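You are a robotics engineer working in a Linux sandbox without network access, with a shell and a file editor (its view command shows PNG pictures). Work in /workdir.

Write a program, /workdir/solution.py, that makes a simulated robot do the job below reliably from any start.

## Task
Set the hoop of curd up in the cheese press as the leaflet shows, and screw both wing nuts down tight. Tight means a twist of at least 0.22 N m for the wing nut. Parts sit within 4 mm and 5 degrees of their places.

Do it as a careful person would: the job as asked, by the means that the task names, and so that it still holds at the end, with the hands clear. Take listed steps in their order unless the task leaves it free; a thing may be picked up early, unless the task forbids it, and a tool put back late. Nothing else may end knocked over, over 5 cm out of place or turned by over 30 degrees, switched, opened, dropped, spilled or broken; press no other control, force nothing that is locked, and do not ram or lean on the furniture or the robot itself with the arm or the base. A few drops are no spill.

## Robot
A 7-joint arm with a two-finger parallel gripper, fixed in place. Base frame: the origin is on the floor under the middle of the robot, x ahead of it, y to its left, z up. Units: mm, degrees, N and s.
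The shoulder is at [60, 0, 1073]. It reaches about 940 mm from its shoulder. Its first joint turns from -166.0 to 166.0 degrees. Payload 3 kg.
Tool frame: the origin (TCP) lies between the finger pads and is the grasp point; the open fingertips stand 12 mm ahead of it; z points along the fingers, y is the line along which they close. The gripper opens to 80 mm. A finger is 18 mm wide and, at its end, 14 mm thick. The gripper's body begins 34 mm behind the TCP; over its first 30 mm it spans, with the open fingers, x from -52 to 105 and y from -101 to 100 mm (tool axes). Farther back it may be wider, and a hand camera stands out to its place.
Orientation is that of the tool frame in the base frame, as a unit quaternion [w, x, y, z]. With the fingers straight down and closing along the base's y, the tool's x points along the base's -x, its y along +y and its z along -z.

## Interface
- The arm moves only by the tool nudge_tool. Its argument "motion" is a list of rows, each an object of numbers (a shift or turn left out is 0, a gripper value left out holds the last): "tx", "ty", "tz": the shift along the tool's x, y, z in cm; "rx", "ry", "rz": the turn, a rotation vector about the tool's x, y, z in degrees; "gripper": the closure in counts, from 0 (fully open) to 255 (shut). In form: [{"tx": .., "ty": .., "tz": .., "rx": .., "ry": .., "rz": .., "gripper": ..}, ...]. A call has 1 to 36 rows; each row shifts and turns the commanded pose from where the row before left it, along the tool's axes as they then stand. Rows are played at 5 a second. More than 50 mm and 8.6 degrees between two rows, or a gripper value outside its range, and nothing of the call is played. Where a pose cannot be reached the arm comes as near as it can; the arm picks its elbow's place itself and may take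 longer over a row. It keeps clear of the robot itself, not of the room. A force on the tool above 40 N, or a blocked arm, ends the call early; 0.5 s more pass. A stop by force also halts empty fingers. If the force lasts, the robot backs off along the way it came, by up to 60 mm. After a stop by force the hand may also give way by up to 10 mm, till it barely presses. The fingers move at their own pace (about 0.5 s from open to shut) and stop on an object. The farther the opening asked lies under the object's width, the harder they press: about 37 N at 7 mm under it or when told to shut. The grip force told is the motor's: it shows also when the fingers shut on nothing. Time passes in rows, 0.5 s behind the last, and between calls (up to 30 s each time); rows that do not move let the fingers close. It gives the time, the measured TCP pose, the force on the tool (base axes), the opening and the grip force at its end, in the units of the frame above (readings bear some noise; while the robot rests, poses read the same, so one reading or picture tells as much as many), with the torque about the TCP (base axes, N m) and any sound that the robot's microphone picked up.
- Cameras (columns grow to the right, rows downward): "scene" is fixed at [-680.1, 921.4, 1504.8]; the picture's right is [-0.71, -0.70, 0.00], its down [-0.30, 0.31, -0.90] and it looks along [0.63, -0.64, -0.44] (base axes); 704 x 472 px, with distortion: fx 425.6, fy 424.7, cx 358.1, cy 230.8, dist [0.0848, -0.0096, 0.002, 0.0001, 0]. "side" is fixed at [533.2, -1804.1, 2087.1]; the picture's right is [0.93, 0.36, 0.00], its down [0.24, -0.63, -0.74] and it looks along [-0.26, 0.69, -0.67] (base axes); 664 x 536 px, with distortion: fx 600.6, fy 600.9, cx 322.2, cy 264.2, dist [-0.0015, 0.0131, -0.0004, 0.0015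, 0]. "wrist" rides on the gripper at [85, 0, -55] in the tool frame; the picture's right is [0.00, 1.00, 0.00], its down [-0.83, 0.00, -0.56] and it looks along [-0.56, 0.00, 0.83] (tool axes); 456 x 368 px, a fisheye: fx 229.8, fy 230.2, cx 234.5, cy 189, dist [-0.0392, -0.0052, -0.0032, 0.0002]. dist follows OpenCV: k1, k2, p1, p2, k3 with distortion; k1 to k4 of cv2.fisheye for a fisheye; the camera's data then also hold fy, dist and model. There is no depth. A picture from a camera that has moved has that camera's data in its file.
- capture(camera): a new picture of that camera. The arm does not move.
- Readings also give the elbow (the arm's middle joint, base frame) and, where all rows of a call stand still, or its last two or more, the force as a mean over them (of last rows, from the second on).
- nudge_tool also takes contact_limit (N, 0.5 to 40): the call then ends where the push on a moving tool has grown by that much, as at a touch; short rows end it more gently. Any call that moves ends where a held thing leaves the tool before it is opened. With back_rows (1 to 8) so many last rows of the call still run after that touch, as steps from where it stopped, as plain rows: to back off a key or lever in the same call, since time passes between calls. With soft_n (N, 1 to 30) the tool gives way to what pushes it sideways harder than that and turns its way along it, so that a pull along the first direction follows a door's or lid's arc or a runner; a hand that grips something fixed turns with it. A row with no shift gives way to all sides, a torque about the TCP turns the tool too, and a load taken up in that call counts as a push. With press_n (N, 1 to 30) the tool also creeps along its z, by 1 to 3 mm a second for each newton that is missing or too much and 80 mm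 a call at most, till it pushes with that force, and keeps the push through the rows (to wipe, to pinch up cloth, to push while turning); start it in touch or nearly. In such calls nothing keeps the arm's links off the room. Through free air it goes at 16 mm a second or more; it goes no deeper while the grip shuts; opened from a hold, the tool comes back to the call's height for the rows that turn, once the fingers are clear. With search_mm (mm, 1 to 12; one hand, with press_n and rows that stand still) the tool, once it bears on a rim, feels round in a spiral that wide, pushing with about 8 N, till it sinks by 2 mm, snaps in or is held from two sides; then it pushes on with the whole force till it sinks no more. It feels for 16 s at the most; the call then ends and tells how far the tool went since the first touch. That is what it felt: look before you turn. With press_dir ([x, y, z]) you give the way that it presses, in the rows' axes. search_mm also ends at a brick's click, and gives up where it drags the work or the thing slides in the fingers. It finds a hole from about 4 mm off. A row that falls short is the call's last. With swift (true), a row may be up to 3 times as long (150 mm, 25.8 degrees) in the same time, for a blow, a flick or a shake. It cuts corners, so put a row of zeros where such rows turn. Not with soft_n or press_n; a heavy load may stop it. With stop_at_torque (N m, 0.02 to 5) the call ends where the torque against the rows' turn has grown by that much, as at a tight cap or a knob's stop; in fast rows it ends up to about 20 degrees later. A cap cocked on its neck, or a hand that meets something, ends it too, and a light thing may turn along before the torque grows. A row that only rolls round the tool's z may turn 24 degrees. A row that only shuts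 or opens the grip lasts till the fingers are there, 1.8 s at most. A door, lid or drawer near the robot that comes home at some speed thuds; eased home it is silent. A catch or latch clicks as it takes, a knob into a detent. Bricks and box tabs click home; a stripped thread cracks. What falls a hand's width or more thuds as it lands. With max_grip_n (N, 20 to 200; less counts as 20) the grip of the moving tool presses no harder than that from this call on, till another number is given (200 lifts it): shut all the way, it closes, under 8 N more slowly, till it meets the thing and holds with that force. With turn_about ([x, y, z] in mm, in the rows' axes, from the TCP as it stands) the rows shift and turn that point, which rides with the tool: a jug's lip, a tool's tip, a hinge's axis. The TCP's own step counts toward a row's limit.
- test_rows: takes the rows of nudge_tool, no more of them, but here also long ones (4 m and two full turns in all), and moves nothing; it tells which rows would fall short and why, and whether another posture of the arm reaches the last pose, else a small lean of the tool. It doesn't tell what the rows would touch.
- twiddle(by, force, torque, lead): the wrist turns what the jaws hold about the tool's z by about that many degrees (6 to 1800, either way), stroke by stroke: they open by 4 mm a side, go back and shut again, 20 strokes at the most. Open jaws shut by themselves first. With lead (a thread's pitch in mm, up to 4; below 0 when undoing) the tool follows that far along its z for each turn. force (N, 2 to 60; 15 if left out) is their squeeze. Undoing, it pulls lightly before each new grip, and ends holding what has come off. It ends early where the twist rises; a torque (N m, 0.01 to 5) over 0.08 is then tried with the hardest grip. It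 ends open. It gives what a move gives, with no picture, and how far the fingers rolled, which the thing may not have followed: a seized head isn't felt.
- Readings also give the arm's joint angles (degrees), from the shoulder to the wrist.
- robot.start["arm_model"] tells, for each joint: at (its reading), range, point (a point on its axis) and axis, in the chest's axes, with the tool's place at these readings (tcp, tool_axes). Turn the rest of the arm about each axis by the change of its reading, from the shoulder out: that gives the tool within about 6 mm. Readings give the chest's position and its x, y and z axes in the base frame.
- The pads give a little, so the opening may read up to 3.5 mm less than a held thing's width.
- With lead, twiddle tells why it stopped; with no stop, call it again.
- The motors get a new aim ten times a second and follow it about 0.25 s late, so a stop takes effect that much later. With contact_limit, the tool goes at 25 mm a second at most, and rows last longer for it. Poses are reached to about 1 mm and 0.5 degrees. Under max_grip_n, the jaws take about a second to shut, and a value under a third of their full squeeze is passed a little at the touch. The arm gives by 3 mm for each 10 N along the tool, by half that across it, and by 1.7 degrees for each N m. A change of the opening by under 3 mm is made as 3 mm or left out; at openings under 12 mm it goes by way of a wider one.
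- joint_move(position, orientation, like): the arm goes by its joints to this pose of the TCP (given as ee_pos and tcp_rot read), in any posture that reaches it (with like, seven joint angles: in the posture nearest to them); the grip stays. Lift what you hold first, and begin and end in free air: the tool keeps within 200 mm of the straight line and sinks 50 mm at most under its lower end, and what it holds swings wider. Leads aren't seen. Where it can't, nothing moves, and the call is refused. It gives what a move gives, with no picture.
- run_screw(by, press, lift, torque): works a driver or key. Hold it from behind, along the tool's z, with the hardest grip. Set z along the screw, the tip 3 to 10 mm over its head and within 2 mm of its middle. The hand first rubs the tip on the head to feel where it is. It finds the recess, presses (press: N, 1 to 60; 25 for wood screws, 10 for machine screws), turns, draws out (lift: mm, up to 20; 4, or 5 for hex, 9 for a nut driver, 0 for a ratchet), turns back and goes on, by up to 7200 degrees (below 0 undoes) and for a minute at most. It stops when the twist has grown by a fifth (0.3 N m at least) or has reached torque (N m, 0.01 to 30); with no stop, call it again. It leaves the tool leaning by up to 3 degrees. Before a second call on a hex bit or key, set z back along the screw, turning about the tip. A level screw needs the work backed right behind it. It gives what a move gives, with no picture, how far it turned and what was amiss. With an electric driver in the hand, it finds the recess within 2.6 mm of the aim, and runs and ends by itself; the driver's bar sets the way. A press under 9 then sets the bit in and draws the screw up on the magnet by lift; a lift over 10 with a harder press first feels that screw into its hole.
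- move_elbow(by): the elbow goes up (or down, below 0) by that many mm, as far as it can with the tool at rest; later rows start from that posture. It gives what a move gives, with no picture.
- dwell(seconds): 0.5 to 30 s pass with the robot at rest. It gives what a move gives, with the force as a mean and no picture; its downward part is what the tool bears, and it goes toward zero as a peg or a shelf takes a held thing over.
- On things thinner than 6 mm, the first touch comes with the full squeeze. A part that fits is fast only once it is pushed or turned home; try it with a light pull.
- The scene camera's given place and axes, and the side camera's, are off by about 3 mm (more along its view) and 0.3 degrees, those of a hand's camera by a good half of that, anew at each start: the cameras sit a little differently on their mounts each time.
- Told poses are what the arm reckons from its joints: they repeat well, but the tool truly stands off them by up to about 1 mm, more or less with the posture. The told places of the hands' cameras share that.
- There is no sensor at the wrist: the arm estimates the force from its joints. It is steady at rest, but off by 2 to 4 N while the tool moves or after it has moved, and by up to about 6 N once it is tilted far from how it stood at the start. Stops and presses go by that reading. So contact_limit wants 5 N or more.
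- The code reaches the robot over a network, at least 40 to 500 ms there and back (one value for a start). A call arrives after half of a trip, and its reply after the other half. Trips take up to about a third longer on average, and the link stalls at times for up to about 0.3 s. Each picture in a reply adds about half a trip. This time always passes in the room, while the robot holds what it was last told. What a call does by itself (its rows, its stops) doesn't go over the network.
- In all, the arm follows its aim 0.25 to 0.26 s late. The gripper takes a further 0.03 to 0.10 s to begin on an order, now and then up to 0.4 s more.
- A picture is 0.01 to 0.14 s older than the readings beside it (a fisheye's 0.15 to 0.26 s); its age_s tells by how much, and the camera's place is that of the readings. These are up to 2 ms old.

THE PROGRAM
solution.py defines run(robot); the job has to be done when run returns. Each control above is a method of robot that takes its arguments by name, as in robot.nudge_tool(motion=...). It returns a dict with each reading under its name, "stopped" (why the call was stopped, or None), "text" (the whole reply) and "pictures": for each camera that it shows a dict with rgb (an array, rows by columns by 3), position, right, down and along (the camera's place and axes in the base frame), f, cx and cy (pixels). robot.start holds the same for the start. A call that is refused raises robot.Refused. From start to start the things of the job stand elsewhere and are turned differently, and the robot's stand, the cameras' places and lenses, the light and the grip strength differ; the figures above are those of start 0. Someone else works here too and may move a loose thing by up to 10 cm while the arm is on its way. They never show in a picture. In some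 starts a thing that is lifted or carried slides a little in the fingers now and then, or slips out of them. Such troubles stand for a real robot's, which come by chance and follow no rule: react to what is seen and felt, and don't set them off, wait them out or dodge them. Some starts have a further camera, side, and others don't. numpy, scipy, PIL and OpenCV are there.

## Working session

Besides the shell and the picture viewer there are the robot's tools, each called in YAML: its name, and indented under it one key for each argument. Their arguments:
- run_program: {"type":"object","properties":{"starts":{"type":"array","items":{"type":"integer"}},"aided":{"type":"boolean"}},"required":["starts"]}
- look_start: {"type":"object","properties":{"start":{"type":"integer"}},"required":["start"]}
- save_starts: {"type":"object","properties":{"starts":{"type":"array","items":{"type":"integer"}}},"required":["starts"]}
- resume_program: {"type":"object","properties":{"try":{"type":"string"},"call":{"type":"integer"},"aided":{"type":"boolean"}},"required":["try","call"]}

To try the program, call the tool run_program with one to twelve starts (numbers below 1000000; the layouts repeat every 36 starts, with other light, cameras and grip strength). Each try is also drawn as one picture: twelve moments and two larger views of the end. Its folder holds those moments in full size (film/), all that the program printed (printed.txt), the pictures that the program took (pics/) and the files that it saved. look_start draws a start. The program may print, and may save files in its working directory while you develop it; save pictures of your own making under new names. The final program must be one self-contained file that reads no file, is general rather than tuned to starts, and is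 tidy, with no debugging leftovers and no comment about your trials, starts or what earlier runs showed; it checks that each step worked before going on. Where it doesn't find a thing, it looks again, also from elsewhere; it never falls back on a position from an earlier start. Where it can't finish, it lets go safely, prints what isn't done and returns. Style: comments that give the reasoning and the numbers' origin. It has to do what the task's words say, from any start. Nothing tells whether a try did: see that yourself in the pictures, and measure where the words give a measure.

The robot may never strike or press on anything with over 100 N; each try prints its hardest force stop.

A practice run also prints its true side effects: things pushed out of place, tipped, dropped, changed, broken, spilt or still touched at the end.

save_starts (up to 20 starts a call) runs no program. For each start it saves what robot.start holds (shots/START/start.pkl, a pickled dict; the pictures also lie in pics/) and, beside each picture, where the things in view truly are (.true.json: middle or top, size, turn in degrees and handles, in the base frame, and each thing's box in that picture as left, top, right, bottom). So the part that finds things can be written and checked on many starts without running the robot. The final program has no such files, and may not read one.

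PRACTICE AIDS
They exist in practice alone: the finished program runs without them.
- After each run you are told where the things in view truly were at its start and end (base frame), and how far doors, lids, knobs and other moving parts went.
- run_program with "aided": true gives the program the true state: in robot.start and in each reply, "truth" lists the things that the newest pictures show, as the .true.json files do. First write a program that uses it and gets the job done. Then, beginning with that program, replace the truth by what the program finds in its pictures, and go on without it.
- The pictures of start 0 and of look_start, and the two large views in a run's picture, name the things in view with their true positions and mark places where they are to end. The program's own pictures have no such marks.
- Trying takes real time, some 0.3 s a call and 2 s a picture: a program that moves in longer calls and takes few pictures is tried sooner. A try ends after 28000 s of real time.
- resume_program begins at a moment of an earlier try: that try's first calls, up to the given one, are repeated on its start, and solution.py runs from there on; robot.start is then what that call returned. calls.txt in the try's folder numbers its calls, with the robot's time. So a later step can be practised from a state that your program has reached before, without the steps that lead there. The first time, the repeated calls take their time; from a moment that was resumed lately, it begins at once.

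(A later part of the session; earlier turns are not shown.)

```bash
cd /workdir && cat src/80_job.py | sed -n 1,330p
```

```text
# ---------------------------------------------------------------- the job

TOUCH = 6           # N; the force reading is off by up to 4 N while the arm moves
PITCH = 1.25        # mm per turn of the rods' M8 thread
COLLAR_TOP = 210.0
FREE_RUN = 1980     # degrees; a nut meets its collar after 6.5 mm, or 1870 degrees, and binds 290 later
SLACK = (336, 120)  # degrees; from their collars, the first nut binds after 430 or more, the second after 190
WING_GAP = 22.0     # the hub is 20 mm wide; at this opening the wings bear on the fingers after 42 degrees
BINDING = 0.45      # N m as read; a nut that is still pressing the stack together reads up to this
TIGHT = 0.6         # only one that has bound hard reads this, and with the reading's error of 0.2 it is well over 0.22


class Job:
    def __init__(self, robot):
        self.arm = Arm(robot)
        self.scene = Scene(robot, self.arm)
        self.held = self.grip = None    # the part in the hand, in the tool's axes, and how it is held
        self.spun = []                  # the nuts that have had their free run
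        self.slack = {}                 # degrees by which a nut can surely turn before it binds

    # ------------------------------------------------------------ choosing

    def seat(self, step):
        kind, x, z, entry, host = step
        pose = self.scene.base.pose @ Pose((x, 0, z))
        for thing in self.scene.stack:
            if thing.kind is host:
                off = level(thing.pose.p - pose.p)      # half a millimetre of the play goes toward the press's middle
                pose += unit(off) * max(0, norm(off) - 0.5)
        return Seat(kind, pose, entry - z)

    def rests(self, thing, rest):
        """Seats on free spots of the mat, near the robot, for a part tilted so. Small parts go only a short way."""
        scene, kind, found = self.scene, thing.kind, []
        tree = scene.room(thing).tree
        roll = heading(thing.pose.R[2, 1::-1]) if 45 < thing.tilt < 170 else 0      # a lying part keeps its upper side up
        for spot in scene.board.pose @ grid(steps(280, 40), [-124] * (kind is BAR) + [-100, -65], [0]):
            pose = scene.finder.lay(kind, scene.board.pose.R @ spin(0, rest) @ spin(2, roll), spot).pose
            free, roomy = tree.query(pose @ kind.skin[::3] + Z * 10)[0].min(), tree.query(spot + Z * 100)[0]   # for part and hand
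            if free > 8:
                way = norm(spot - self.arm.chain.shoulder) + 0.6 * (kind in RIDERS) * norm(spot - thing.middle)
                cost = way - 6 * min(free, 10 if kind is BAR else 45) - 9 * min(roomy, 120)
                found.append((cost, Seat(kind, pose, in_press=False)))
        return [seat for _, seat in sorted(found, key=lambda f: f[0])[:2]]

    def carry_plan(self, room, q, start, grip, held, seat, repose):
        """The tool's pose at the seat and the steps that lead to the hover over it, or None."""
        body, plans = Body(grip.width, held), []
        for tool in itertools.islice(seat.tools(room, grip, held.pose, start), 8):
            plan = room.plan(q, start, [seat.hover(tool), tool, seat.away(tool)], body, repose)
            if plan:
                plans.append((plan[1][6], tool, plan[0]))
                # A nut has to be turned a good way before the first change of grip.
                if held.kind is not NUT or not seat.in_press or -130 < plan[1][6] < -60:
                    return plans[-1][1:]
        return min(plans, key=lambda p: abs(p[0] + 110))[1:] if plans else None

    def holds(self, thing, room, seats):
        """Yields (grip, opening, pose to look from, pose to grip at) for the ways to take a part, the best first."""
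        rest, fitting = self.scene.room(thing), {}

        def appraise(grip):
            tool = grip.on(thing)
            for extra, gap, back in ((0, 17, -tool.axis), (1, 17, Z), (3, 9, -tool.axis), (4, 9, Z)):
                before, gap = tool + back * 55, grip.width + gap
                clear = room.clear([tool, before], Body(gap))
                if clear >= 0:
                    if grip.family not in fitting:
                        fitting[grip.family] = any(any(seat.tools(rest, grip, grip.held, tool)) for seat in seats)
                    postures = fitting[grip.family] and room.postures(tool)
                    if postures and rest.clear([tool, self.lifted(thing, tool)], Body(grip.width)) >= 0:
                        return (extra + postures[0][0] + 1.2 * max(0, 3.5 - clear)
                                + 0.08 * max(0, room.chain.stretch(tool) - 680), (grip, gap, before, tool))
                    break
            return None

        candidates, flat = [], thing.kind is NUT and thing.tilt > 45
        for grip in grips(thing.kind):
            R = thing.pose.R @ grip.tool.R
            suits = bool(grip.felt) == flat and (grip.cost < SHIFT_ONLY or not seats[0].in_press)
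            if suits and R[2, 2] < -0.4 and abs(R[2, 1]) < 0.36 and room.chain.reaches(thing.pose @ grip.tool):
                candidates.append((grip.cost + 0.08 * angle(R[:, 2], -Z) + 0.025 * norm(rotvec(R @ self.arm.aim.R.T)), grip))
        return best_first(candidates, appraise)

    def choose(self, thing, seats):
        """A way to take the part that also lets the hand set it into one of the seats: (hold, seat, steps) or None."""
        room, rest = self.scene.room(), self.scene.room(thing)
        for count, hold in enumerate(itertools.islice(self.holds(thing, room, seats), 25)):
            grip, gap, before, tool = hold
            lifted = self.lifted(thing, tool)
            plan = room.plan(self.arm.q, self.arm.aim, [before, tool, lifted], Body(min(gap, self.arm.gap)))
            for seat in seats if plan else ():
                if self.carry_plan(rest, plan[1], lifted, grip, Thing(thing.kind, grip.held), seat, count > 2):
                    return hold, seat, plan[0]
        return None

    def lifted(self, thing, tool):
        """40 mm up, which clears the pegs, or out of the press; at full stretch it draws in on the way."""
        height = (self.scene.base.pose.inv() @ thing.pose.p)[2]
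        entry = next(step[3] for step in STEPS if step[0] is thing.kind) if height > 20 else 0
        return rise(self.arm.chain, tool, tool.p[2] + max(40, entry + 12 - height))[-1]

    def decide(self, things, step):
        """(part, hold, seat, steps): straight into the press if that can be done, else to a better place on the mat."""
        # Near the mat the hand can't tip a part by a full right angle, but a squat one rights itself: the nut
        # from up to 49 degrees, the block from 45.
        for rest in (None, 0, 20, 35, 90, 75):
            for thing in things:
                if rest and (thing.tilt < 45 or thing.kind is SPRING and rest != 90):
                    continue
                seats = [self.seat(step)] if rest is None else self.rests(thing, rest)
                choice = seats and self.choose(thing, seats)
                if choice:
                    return (thing, *choice)
        return None

    # ------------------------------------------------------------ taking and setting down

    def reach(self, step):
        """Bring the open hand before a part for this step, and look at it from there: (part, grip, pose to grip at, seat)."""
        arm, scene, seen, inspected = self.arm, self.scene, None, None
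        for _ in range(8):
            things = [seen] if seen else sorted(scene.wanted(step[0]), key=lambda t: t.tilt > 45)
            if not things:
                raise Trouble(f"the {step[0].name} isn't in sight")
            choice = self.decide(things, step)
            thing = choice[0] if choice else things[0]
            # How a block or a nut lies is hard to tell from afar, and a wrong guess may seem to allow no grip.
            if (not choice or thing.tilt > 45 and thing.kind is not SPRING) \
                    and not (inspected and norm(inspected.pose.gap_to(thing.pose)) < 20):
                seen = inspected = scene.inspect(thing)
                continue
            if not choice:
                self.shove(thing)
                seen = inspected = scene.inspect(thing)
                continue
            _, (grip, gap, before, tool), seat, plan = choice
            if gap < arm.gap - 3:
                arm.jaws(gap)
            arm.travel(plan)
            if gap > arm.gap + 3:
                arm.jaws(gap)
            seen = scene.relocate(thing, [scene.look()])
            if seen:
                move = thing.pose.gap_to(seen.pose)
                shifted = grip.on(seen)
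                before = shifted + (before.p - tool.p)
                if norm(move[:3]) < 12 and norm(move[3:]) < 12 and scene.room().clear([shifted, before], Body(gap)) > -1:
                    arm.line(before.toward(shifted, 0.2))
                    return seen, grip, shifted, seat
        raise Trouble(f"the {step[0].name} isn't where it was seen")

    def shove(self, thing):
        """Push a part that can't be gripped where it lies a little way into the open, with the shut fingers."""
        arm, scene, body, ways = self.arm, self.scene, Body(0), []
        room, rest, skin = scene.room(), scene.room(thing), thing.pose @ thing.kind.skin
        for degrees, length in itertools.product(range(0, 360, 15), (20, 40)):
            way = spin(2, degrees) @ X
            there = skin + way * length
            free = [rest.tree.query(skin + way * d)[0].min() for d in np.linspace(0, length, 5)]
            if scene.finder.on_table(there).all() and np.ptp(rest.floor(np.vstack([thing.middle, there]))) < 1 \
                    and min(free) > min(3, free[0] - 1):
                ways.append((0.05 * norm(thing.middle + way * length - arm.chain.shoulder) - min(free[-1], 30), degrees, length))
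        for _, degrees, length in sorted(ways):
            way = spin(2, degrees) @ X
            behind = level(thing.middle) + way * (((skin - thing.middle) @ way).min() - 14)     # a finger is 18 mm wide
            for z, half_turn in itertools.product((rest.top - BOARD_THICK, rest.top), (0, 180)):
                start = Pose(behind + Z * (z + 13.5), spin(2, degrees + half_turn) @ DOWN)
                over, end = start + Z * 55, start + way * (length + 5)
                if skin[:, 2].max() > z + 5 and room.clear([start, over], body) >= 0 and rest.clear([start, end], body) >= 0:
                    plan = room.plan(arm.q, arm.aim, [over, start, end], body)
                    if plan:
                        arm.jaws(0)
                        arm.travel(plan[0])
                        self.approach(start)
                        arm.line(end, mm=3, contact_limit=TOUCH + 2)
                        thing.pose += way * max(0, (arm.tool.p - start.p) @ way - 5)
                        arm.line(arm.aim + way * -5)
                        arm.line(arm.aim + Z * 55)
                        return
        raise Trouble(f"no way to grip the {thing.kind.name}")

    def pick(self, step):
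        """Take a part for this step, and tell where it is to go."""
        arm = self.arm
        thing, grip, tool, seat = self.reach(step)
        gap = arm.gap
        self.approach(tool)
        if grip.felt:
            arm.line(arm.aim + Z * -(grip.felt + 3), mm=1, contact_limit=TOUCH)
        arm.play([0], max_grip_n=20 if grip.felt else 200)      # a hard squeeze would flick a nut off its wings' tips
        self.scene.loose.remove(thing)
        # The pads centre and square the part; along them it stays where it stood.
        miss = arm.tool.inv() @ thing.pose @ grip.tool
        self.held = Thing(thing.kind, Pose(miss.p * [1, 0, 1], spin(1, rotvec(miss.R)[1])) @ grip.held)
        self.grip = grip
        self.check_grip(gap)
        done = arm.line(self.lifted(thing, arm.aim), mm=10)
        self.check_grip(gap)
        if not done:
            raise Trouble(f"stopped while lifting: {arm.stopped}")
        return seat

    def approach(self, tool):
        """Go to a grip with open jaws, ready to stop at a touch."""
        arm, start = self.arm, self.arm.aim
        for _ in range(2):      # a stop in free air is the force reading's noise, so try once more
            if arm.line(tool, mm=5, contact_limit=TOUCH):
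                return arm.settle(tool, 0.8, 1.0)
            if norm(arm.tool.p - tool.p) < 3:       # a fingertip on the table
                return arm.line(arm.aim + Z * 0.8)
        arm.line(start)
        raise Trouble("the fingers met something on their way to a grip")

    def check_grip(self, gap=None):
        """The opening reads up to 3.5 mm under the width of what is held, and 0 on nothing."""
        if not max(self.grip.width - 4, 1.0) < self.arm.gap < self.grip.width + 3:
            name, self.held = self.held.kind.name, None
            self.arm.jaws(gap or self.grip.release)
            raise Trouble(f"the {name} isn't in the fingers")

    def look_at_held(self):
        """Take a picture, and from it how the part lies in the fingers now."""
        view = self.scene.look()
        thing, score = self.scene.sight_held(view, self.held)
        if score > LIKELY:
            self.held.pose = view.tool.inv() @ thing.pose
        view.hand.append(thing)
        return view

    def line_up(self, step, seat):
        """Carry the part to the hover over its seat and centre it by sight. Returns the tool's pose at the seat."""
        arm, scene, tool, aside = self.arm, self.scene, None, []
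        for _ in range(5):
            room = scene.room()
            if tool is None or room.clear([tool, seat.hover(tool)], Body(self.grip.width)) < -1.5:
                choice = self.carry_plan(room, arm.q, arm.aim, self.grip, self.held, seat, False) \
                    or self.carry_plan(room, arm.q, arm.aim, self.grip, self.held, seat, True)
                if not choice:
                    raise Trouble(f"no way to bring the {seat.kind.name} to its place")
                tool = choice[0]
                try:
                    arm.travel(choice[1])
                finally:
                    self.check_grip()
            else:
                arm.line(seat.hover(tool))
                self.check_grip()
            if seat.in_press and seat.kind is BAR and not aside:
                aside = self.look_aside()
            view = self.look_at_held()
            if seat.in_press:
                if not scene.sight_press(aside + [view]):
                    raise Trouble("the press isn't where it was")
                seat = self.seat(step)
            now = view.tool @ self.held.pose
            turns = (0, 180) if seat.kind is BAR else [twist(now.R @ seat.pose.R.T)]
            tool = min((seat.turned(a) @ self.held.pose.inv() for a in turns), key=lambda t: norm(view.tool.gap_to(t)[3:]))
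            off = view.tool.gap_to(seat.hover(tool))
            if norm(off[:3]) < 5 and norm(off[3:]) < 4 or not seat.in_press:
                return tool, seat
        raise Trouble(f"the {seat.kind.name} doesn't keep still in the fingers")

    def look_aside(self):
        """The held bar hides the far rod, so the press's turn is taken from a picture from beside the hover."""
        arm, scene, hover = self.arm, self.scene, self.arm.aim
        across = scene.base.pose.R[:, 1] * np.sign(scene.base.pose.R[:, 1] @ (arm.chain.shoulder - hover.p))
        aside, room = hover + 75 * across + 25 * Z, scene.room()
        if room.trace(arm.q, between(hover, aside)) is None or room.clear([hover, aside], Body(arm.gap, self.held)) < 0:
            return []
        arm.line(aside)
        self.check_grip()
        view = self.look_at_held()
        arm.line(hover)
        self.check_grip()
        return [view]

    def centre_bar(self, z, degrees):
        """Bring the held bar to a height, level, with its near hole on the rod and turned so against the press."""
        arm = self.arm
        arm.line(arm.aim + Z * (z - (arm.tool @ self.held.pose).p[2]), mm=3, contact_limit=TOUCH)
        for _ in range(5):
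            self.check_grip()
            view = self.look_at_held()
            bar = view.hand.pop().pose
            hole, off = self.scene.sight_rod(view, bar)
            yaw = (twist(self.scene.base.pose.R @ bar.R.T) + degrees + 90) % 180 - 90
            if norm(off) < 0.4 and abs(yaw) < 0.17 and angle(bar.axis, Z) < 0.8:
                break
            step = Pose(hole + off, spin(2, yaw) @ swing(bar.axis, Z)) @ Pose(-hole)
            arm.line(arm.aim.toward(step @ arm.aim + Z * (z - (step @ bar).p[2]), 0.75))

    def thread_bar(self):
        """Ease the bar over the rods' ends and the step where their thread ends. True if it passed both.

        Its holes have a millimetre of play. The far one can't be seen, so where the bar catches it is tried
        again, then 1.1 mm to either side. It is pushed only 4.5 mm on: more would cant it in the pads."""
        arm, found = self.arm, 0.0
        for z in self.scene.base.pose.p[2] + np.array([ROD_TOP, THREAD_END]):
            for found in found + np.array([0, 0, 0.4, -0.4]):
                self.centre_bar(z + 3, found)
                arm.line(arm.aim + Z * (z - 4.5 - (arm.tool @ self.held.pose).p[2]), mm=1.5, contact_limit=TOUCH)
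                self.check_grip()
                self.look_at_held()
                if (arm.tool @ self.held.pose @ [X * -ROD_X, X * ROD_X])[:, 2].max() < z - 2.2:
                    break
            else:
                return False
        return True

    def lower(self, tool, seat):
        """Lower the part into its seat. True if the hand may let go.

        Most parts are lowered till they bear. The bar would rock on the block and wedge on the rods if one
        end were pushed, so it and what goes on it are only brought to their height. So is a nut that
        goes on the mat: a push would lever its wings' tips out of the pads."""
        arm, kind = self.arm, seat.kind
        if seat.in_press:
            arm.line(tool + Z * (seat.depth + 4))
            if kind is not BAR:
                arm.settle(tool + Z * (seat.depth + 4), 0.3, 0.5)
            elif self.thread_bar():
                tool = arm.tool + Z * (seat.pose.p - arm.tool @ self.held.pose.p)[2]
            else:
                return False
        end = 0.5 if kind in ((BAR, SPRING, COLLAR) if seat.in_press else (NUT,)) else -4
        searched, over, stalls = kind is BAR or not seat.in_press, np.inf, 0
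        while stalls < 2:
```

```bash
cd /workdir && cat src/80_job.py | sed -n 330,600p; cat src/60_grips.py
```

```text
        while stalls < 2:
            arm.line(arm.aim + Z * (tool.p[2] + end - arm.tool.p[2]), mm=3, contact_limit=TOUCH)
            self.check_grip()
            before, over = over, arm.tool.p[2] - tool.p[2]
            if over < (min(3.0, 0.5 * seat.depth) if seat.in_press else 5):
                return True
            stalls += over > before - 3
            if over > seat.depth - 4.5 and not searched:
                searched = True
                arm.play([arm.aim] * 2, press_n=3, search_mm=4, press_dir=(arm.aim.R.T @ -Z).tolist())
        # What is well on its rod, but canted by the grip, slides home when it is let go.
        return seat.in_press and kind in (SPRING, COLLAR) and over < seat.depth - 8

    def lift(self, z):
        """Raise the hand gently, since what sticks on the rods would lift the press. True if it came up."""
        arm = self.arm
        return any(arm.line(arm.aim + Z * (z - arm.aim.p[2]), mm=5, contact_limit=TOUCH + 1) for _ in range(4))

    def set_down(self, step, seat):
        """Bring the held part to rest in a seat. The hand still holds it."""
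        for _ in range(4):
            tool, seat = self.line_up(step, seat)
            if self.lower(tool, seat) or not self.lift(seat.hover(tool).p[2]):
                return seat
        raise Trouble(f"the {seat.kind.name} doesn't go into its place")

    def let_go(self, seat):
        """Open the hand and draw it back. Returns the part where it was left."""
        arm = self.arm
        thing = Thing(seat.kind, arm.tool @ self.held.pose)
        R = thing.pose.R if thing.tilt > 45 else swing(thing.pose.axis, Z) @ thing.pose.R
        if seat.in_press:
            thing.pose = Pose(level(thing.pose.p) + Z * seat.pose.p[2], R)
        else:
            thing = self.scene.finder.lay(seat.kind, R, thing.middle)
        self.held = None
        arm.line(arm.aim + Z * 0.7)     # so that the pads don't drag on it
        arm.jaws(self.grip.release)
        arm.line(seat.away(arm.aim), mm=10)
        return thing

    def sits_right(self, step, thing, least=LIKELY):
        """Look at a part in the press, from elsewhere too if need be, and enter it there if it sits right."""
        scene, seen = self.scene, None
        x, y, _ = scene.board.pose.inv() @ thing.middle
        in_press = scene.base.pose.inv() @ thing.pose
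        rides = thing.kind in RIDERS    # till the nuts are down, the bar's ends may be 7 mm up or down
        scene.stack.append(thing)
        for yaw in (None, 50, -50):
            for view in [scene.look()] if yaw is None else scene.look_from([(x, y - 15, 300, yaw, OPEN)]):
                scene.sight_press([view])
                score = scene.sight_seated([view], thing)
                off = thing.pose.p - scene.base.pose @ (step[1], 0, step[2])
                if score > least and norm(off[:2]) < 3.8 and abs(off[2]) < (9 if rides else 3.5) and thing.tilt < (15 if rides else 4.5):
                    return True
                seen = Thing(thing.kind, thing.pose) if score > SURE else seen
                thing.pose = scene.base.pose @ in_press
        scene.stack.remove(thing)
        scene.loose += [seen] if seen else []
        return False

    def put_in(self, step):
        """Bring a part into the press; one that can't go straight in is first set down on the mat."""
        for _ in range(4):
            seat = self.pick(step)
            try:
                seat = self.set_down(step, seat)
            except Trouble:
                if not self.held and seat.in_press:     # it slipped out, maybe right over its seat
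                    self.free_hand()
                    if self.sits_right(step, Thing(seat.kind, seat.pose), SURE):
                        return
                raise
            if seat.in_press and seat.kind is NUT:
                self.start_thread()
            thing = self.let_go(seat)
            if not seat.in_press:
                self.scene.loose.append(thing)
            elif self.sits_right(step, thing):
                return
            else:
                raise Trouble(f"the {thing.kind.name} doesn't sit right")
        raise Trouble(f"the {step[0].name} stays out of reach")

    # ------------------------------------------------------------ the nuts

    def start_thread(self):
        """Give the held nut half a turn about its own axis, so that it can't fall off the rod's end."""
        arm, room = self.arm, self.scene.room()
        centre = arm.aim @ self.held.pose.p
        stroke = [Pose(centre - Z * PITCH * a / 360, spin(2, -a)) @ Pose(-centre) @ arm.aim for a in np.arange(1, 23) * 180 / 22]
        while stroke and room.trace(arm.q, stroke, 15) is None:
            stroke.pop()
        arm.play(stroke, stop_at_torque=0.5)

    def hover_nut(self, nut, lead=0):
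        """Go over a nut on its rod, turned ahead of it by some degrees. Returns the pose to grip it at."""
        arm, room = self.arm, self.scene.room()
        tools = [Pose(nut.pose.p, spin(2, heading(nut.pose.R[:, 0]) - lead + a)) @ HUB_GRIP for a in (0, 180)]
        plans = [(tool, *plan) for tool in tools
                 for plan in [room.plan(arm.q, arm.aim, [tool + Z * 45, tool], Body(arm.gap))] if plan]
        if not plans:
            raise Trouble("no way to a nut on its rod")
        tool, moves, _ = min(plans, key=lambda plan: (len(plan[1]), abs(plan[2][6] - arm.q[6])))
        arm.travel(moves)
        return tool

    def sight_nut(self, nut):
        """Look at a nut from two opposite sides, so that the camera's errors cancel. True if it is on its rod."""
        arm, scene = self.arm, self.scene
        self.hover_nut(nut)
        arm.jaws(40)
        views = [scene.look()]
        arm.play(arm.roll(np.clip(180 if arm.q[6] < -45 else -180, -190 - arm.q[6], 100 - arm.q[6]), 22.5))
        views.append(scene.look())
        scene.sight_press(views)
        return scene.sight_seated(views, nut) > LIKELY

    def grip_nut(self, nut, gap, lead=0):
        """Close the jaws round the hub of a nut that has just been sighted, down to an opening."""
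        tool = self.hover_nut(nut, lead)
        self.approach(tool)
        self.arm.settle(tool)
        self.arm.jaws(gap)

    def wind(self, degrees, step, gap):
        """Turn the nut between the jaws, with a change of grip after each half turn. Tells how far, if the twist stopped it."""
        arm, turned = self.arm, 0.0
        while turned < degrees - 1:
            if arm.q[6] > 45:   # the wrist's last joint ends at 119 degrees; at 58 mm the jaws pass the wings
                back = arm.roll(-180, 22.5)
                arm.play([58] + back + [back[-1], gap])
            if not 15 < arm.gap < 40:
                raise Trouble("the hand lost the nut")
            stroke, before = min(degrees - turned, 36 * step, 70 - arm.q[6]), arm.tool
            growth = max(0.15, BINDING - arm.torque[2])     # the stop counts from the reading at the call's start
            if not arm.play(arm.roll(stroke, step, PITCH * stroke / 360), stop_at_torque=growth) or arm.torque[2] > BINDING:
                return turned + (10 - twist(arm.tool.R @ before.R.T)) % 360 - 10
            turned += stroke
        return None

    def leave_nut(self, nut):
        arm = self.arm
        nut.pose = arm.tool @ HUB_GRIP.inv()
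        arm.jaws(40)
        arm.line(arm.aim + Z * 45, mm=10)

    def run_down(self, nut):
        """Spin a nut down to its collar by count, and check by its height that it has taken the thread."""
        for _ in range(6):
            if not self.sight_nut(nut):
                self.scene.stack.remove(nut)
                raise Trouble("the nut isn't on its rod")
            over = (self.scene.base.pose.inv() @ nut.pose.p)[2] - COLLAR_TOP
            if over < 1.8:
                return
            self.grip_nut(nut, 0)
            self.wind((over - 0.5) / PITCH * 360 if nut in self.spun else FREE_RUN - 180, 22.5, 0)
            self.spun.append(nut)
            self.leave_nut(nut)
        raise Trouble("the nut doesn't take the thread")

    def tighten(self, nut):
        """Turn a nut slowly by its wings till it binds hard. Tells how far it was turned.

        The jaws stay just clear of the hub, whose slipping in the pads would read like a tight nut. The
        press isn't fixed: from 0.5 to 0.9 N m, by the mat's grip, it turns along, and the reading may
        not show it. So a picture follows each stroke, and once the slack is used up the strokes are short."""
        arm, scene, turned = self.arm, self.scene, 0.0
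        if not self.sight_nut(nut):
            raise Trouble("a nut can't be seen on its rod")
        self.grip_nut(nut, WING_GAP, 30)
        scene.follow_press(scene.look(), nut.pose.p)
        slack = self.slack.pop(nut, 0)
        while turned < 1800:
            stroke = 24 if turned < slack and arm.torque[2] < 0.3 else 5
            stopped_at = self.wind(stroke, 2.0, WING_GAP)
            turned += stroke if stopped_at is None else stopped_at + 3
            for _ in range(0 if stopped_at is None else 6):
                arm.rest()
                if arm.torque[2] >= TIGHT:
                    break
                arm.play(arm.roll(0.6, 0.6))
            if scene.follow_press(scene.look(), nut.pose.p) > 1.5 or arm.torque[2] >= TIGHT:
                self.leave_nut(nut)
                return turned
        self.leave_nut(nut)
        raise Trouble("a nut doesn't bind")

    # ------------------------------------------------------------ the whole

    def free_hand(self):
        """After trouble: set down what is held, open the jaws and draw back."""
        arm = self.arm
        for rest in (0, 90):
            for seat in self.rests(Thing(self.held.kind, arm.tool @ self.held.pose), rest) if self.held else ():
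                try:
                    if self.held:
                        self.scene.loose.append(self.let_go(self.set_down(None, seat)))
                except Trouble:
                    pass
        if self.held:       # no way to a free spot: lower it where it is, till it bears on something
            arm.line(arm.aim + Z * (self.scene.base.pose.p[2] - BOARD_THICK - arm.aim.p[2]), mm=5, contact_limit=TOUCH)
            self.held = None
            arm.jaws(self.grip.release)
        elif arm.reply["grasp_force"] > 10:     # still on a nut's hub
            arm.jaws(58)
        if arm.chain.reaches(arm.aim + arm.aim.axis * -30):
            arm.line(arm.aim + arm.aim.axis * -30, mm=5, contact_limit=TOUCH + 4)

    def attempt(self, name, action, *arguments):
        """Do one thing; after trouble, look at everything anew and try again."""
        for tries_left in range(5, -1, -1):
            try:
                return action(*arguments)
            except Trouble as trouble:
                print(f"{name}: {trouble}")
                self.free_hand()
                if not tries_left:
                    raise
                self.scene.survey()

    def do_step(self, number):
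        stack = self.scene.stack
        if len(stack) == number:
            self.put_in(STEPS[number])
        if stack[number].kind is NUT:
            self.run_down(stack[number])

    def work(self):
        self.scene.begin()
        for number, step in enumerate(STEPS):
            self.attempt(step[0].name, self.do_step, number)
        # The bar rocks on the block, so both nuts bind together. One that turned on a good way after
        # the other was tightened may have shifted the stack, so then the other is tried again.
        nuts = sorted(self.scene.stack[-2:], key=lambda t: -t.pose.p[2])
        self.slack = dict(zip(nuts, SLACK))
        for i, nut in enumerate(nuts * 2):
            if self.attempt("tightening", self.tighten, nut) < 45 and i > 0:
                break

    def stand_clear(self):
        arm = self.arm
        if self.held:
            self.free_hand()
        if self.scene.base:
            room, body = self.scene.room(), Body(arm.gap)
            plan = room.plan(arm.q, arm.aim, [room.hub(arm.aim, body) + Z * 30], body)
            if plan:
                arm.travel(plan[0])


def run(robot):
    job = Job(robot)
    try:
        job.work()
    except (Trouble, robot.Refused) as trouble:
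        left = [step[0].name for step in STEPS[len(job.scene.stack):]] + ["tightening the nuts"]
        print(f"Stopped: {trouble}. Not done: {', '.join(left)}.")
    try:
        job.stand_clear()
    except (Trouble, robot.Refused) as trouble:
        print(f"The hand couldn't move away: {trouble}.")


# ---------------------------------------------------------------- grips and seats

DOWN = np.diag([-1.0, 1, -1])       # the tool pointing straight down
PAD = 4.0                           # the middle of the pads lies this far ahead of the TCP
HUB_GRIP = Pose(Z * 16, DOWN)       # on a nut: wings along the tool's x, fingertips 4 mm over its underside
SHIFT_ONLY = 100.0                  # the cost of grips that serve only to move a part to a better place


class Grip:
    """The tool's pose in a part's axes, and the part's pose in the tool's once the pads have squared it.

    Grips that differ only by a turn about the part's axis share a family. Where the fingertips are to
    stand on the ground, the last few mm (felt) are gone by touch."""

    def __init__(self, tool, held, width, cost, family, felt):
        self.tool, self.held, self.width, self.cost, self.family, self.felt = tool, held, width, cost, family, felt
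        self.release = width + 10

    def on(self, thing):
        return thing.pose @ self.tool + Z * self.felt


@functools.cache
def grips(kind):
    found = []
    ends = [Pose()] + [Pose(Z * kind.height, spin(0, 180))] * (kind in (SPRING, COLLAR, BAR))    # alike either way up

    def add(pads, width, pitches, turns=range(0, 360, 15), backs=(0,), rolls=(0,), cost=0.0, frame=np.eye(3),
            squared=False, felt=0.0):
        """The pads' middle at a point; the tool pitched about the closing line, drawn back and rolled."""
        def tool(pitch, back, roll):
            R = frame @ spin(0, roll) @ DOWN @ spin(1, pitch)
            return Pose(np.array(pads) - (PAD + back) * R[:, 2], R)

        for pitch, back, roll in itertools.product(pitches, backs, rolls):
            price, family = cost + 0.08 * abs(pitch) + 0.5 * back + 0.3 * abs(roll - rolls[0]), len(found)
            at, held = tool(pitch, back, roll), tool(pitch, back, 0 if squared else roll)
            found.extend(Grip(end @ Pose(R=spin(2, a)) @ at, (Pose(R=spin(2, a)) @ held).inv(), width, price, family, felt)
                         for a in turns for end in ends)

    slight, any_pitch = (0, -10, 10, -20, 20, 30), range(-90, 91, 10)
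    if kind is PAN:         # its wall leans out by 12 degrees, and the pan hangs level only if the pads do too
        add((0, 55.4, 15), 4, slight, rolls=(-12,))
        add((0, -55.4, 15), 4, slight, rolls=(12,))
    elif kind in (CUP, HOOP):
        wall, height = (47.0, 26) if kind is CUP else (43.0, 80)
        for side in (-1, 1):
            add((0, side * wall, height), 3, slight)
    elif kind is FOLLOWER:
        add((0, 0, 29), 24, range(-50, 61, 10))
    elif kind is BLOCK:
        add((0, 0, 25), 43.4, range(-180, 180, 10), backs=(0, 5))
        for side in (-90, 90):      # by its faces, where the pads reach the ring round the socket
            add((0, 0, 18), 36, range(-30, 31, 10), turns=(0, 180), backs=(13,), cost=SHIFT_ONLY, frame=spin(0, side))
    elif kind is BAR:       # pushed off its middle it locks on the rods; the pitch lifts the camera over the near one
        add((0, 0, 12.5), 29.6, (14,), turns=(0, 180))
        for x in (0, -30, 30, -50, 50, -70, 70):
            add((x, 0, 12), 29.6, (0, -15, 15), turns=(0, 180), rolls=(0, -12, 12), cost=SHIFT_ONLY + 0.1 * abs(x), squared=True)
    elif kind is SPRING:
        add((0, 0, 20), 17.6, any_pitch, backs=(0, 4, 6, 8))
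        add((0, 0, 21), 17.6, slight, rolls=(0, -10, 10, -20, 20), cost=1, squared=True)
        add((0, 0, 15), 30, range(-40, 41, 10), turns=(0, 180), backs=(5, 7), cost=SHIFT_ONLY, frame=spin(0, 90))
    elif kind is COLLAR:
        add((0, 0, 3), 23.6, any_pitch, backs=(0, 3, 6, 8))
    else:                   # only an upright hand on the hub can turn the nut
        add((0, 0, 10.5), 19.6, (0,), turns=(0, 180))
        add((0, 0, 10.5), 19.6, range(-50, 51, 10), turns=(0, 180), backs=(0, 3), cost=SHIFT_ONLY)
        add((0, 0, 17), 46, range(-50, 51, 10), turns=(90, 270), backs=(0, 3), cost=SHIFT_ONLY + 5)     # by the wings' tips
        for x in (-20, 20):     # by one wing, so that the fingers stay over the board's edge when the nut stands beside it
            add((x, 0, 19), 4.3, range(-50, 51, 10), turns=(0, 180), backs=(0, 3), rolls=(0, -10, 10, -20, 20),
                cost=SHIFT_ONLY + 3, squared=True)
        # Lying, it has a tip on the ground, and only fingers that stand square on that catch it.
        for pitch, back, price in ((90, -2, 0), (80, -0.5, 3), (125, 3, 0), (115, 4.5, 3)):
            add((0, 0, 17.5), 46, (-pitch, pitch), turns=(75, 90, 105, 255, 270, 285), backs=(back,), cost=SHIFT_ONLY + price,
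                felt=3)
    return found


def best_first(candidates, appraise):
    """Yields the results of appraise, the cheapest first, and appraises no more candidates than that needs.

    Candidates are (cost, item); appraise(item) gives None, or a further cost and a result."""
    waiting = []
    for cost, item in sorted(candidates, key=lambda c: c[0]) + [(np.inf, None)]:
        while waiting and waiting[0][0] <= cost:
            yield waiting.pop(0)[1]
        appraisal = item and appraise(item)
        if appraisal:
            waiting = sorted(waiting + [(cost + appraisal[0], appraisal[1])], key=lambda w: w[0])


class Seat:
    """Where a part goes: the pose of its underside, and how far over that it starts to engage."""

    def __init__(self, kind, pose, depth=0.0, in_press=True):
        self.kind, self.pose, self.depth, self.in_press = kind, pose, depth, in_press

    def turned(self, degrees):
        middle = self.pose @ self.kind.middle
        return Pose(middle, spin(2, degrees)) @ Pose(-middle) @ self.pose

    def hover(self, tool):
        return tool + Z * (self.depth + (9 if self.in_press else 25))

    @staticmethod
    def away(tool):
        return tool + tool.axis * -45

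    def tools(self, room, grip, held, now):
        """Yields the poses in which the hand can set the part down, the best first."""
        def appraise(tool):
            clear = room.clear([tool, self.away(tool)], Body(grip.release))
            clear = min(clear, room.clear([tool, self.hover(tool)], Body(grip.width))) if clear >= 0 else clear
            postures = clear >= 0 and room.postures(tool)
            return postures and (0.6 * max(0, 6 - clear) + postures[0][0]
                                 + 0.05 * max(0, room.chain.stretch(self.hover(tool)) - 660), tool)

        tools = [self.turned(a) @ held.inv() for a in range(0, 360, 180 if self.kind is BAR else 15)]
        return best_first([(0.02 * norm(now.gap_to(t)[3:]), t) for t in tools if t.axis[2] < 0.1], appraise)


# The leaflet's order. Heights are over the board, by touch: of the part's underside in its seat, and of
# the rim, knob or rod end that it first meets. Last comes the part that it has to be centred on.
STEPS = [(PAN, 0, DECK, 35, None), (CUP, 0, 29, 42, None), (HOOP, 0, 34, 57, CUP), (FOLLOWER, 0, 94, 124, HOOP),
         (BLOCK, 0, 118, 134, FOLLOWER), (BAR, 0, 154, ROD_TOP, None)] \
    + [(kind, x, z, ROD_TOP, None) for kind, z in ((SPRING, 172), (COLLAR, 202), (NUT, 216.5)) for x in (ROD_X, -ROD_X)]
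```

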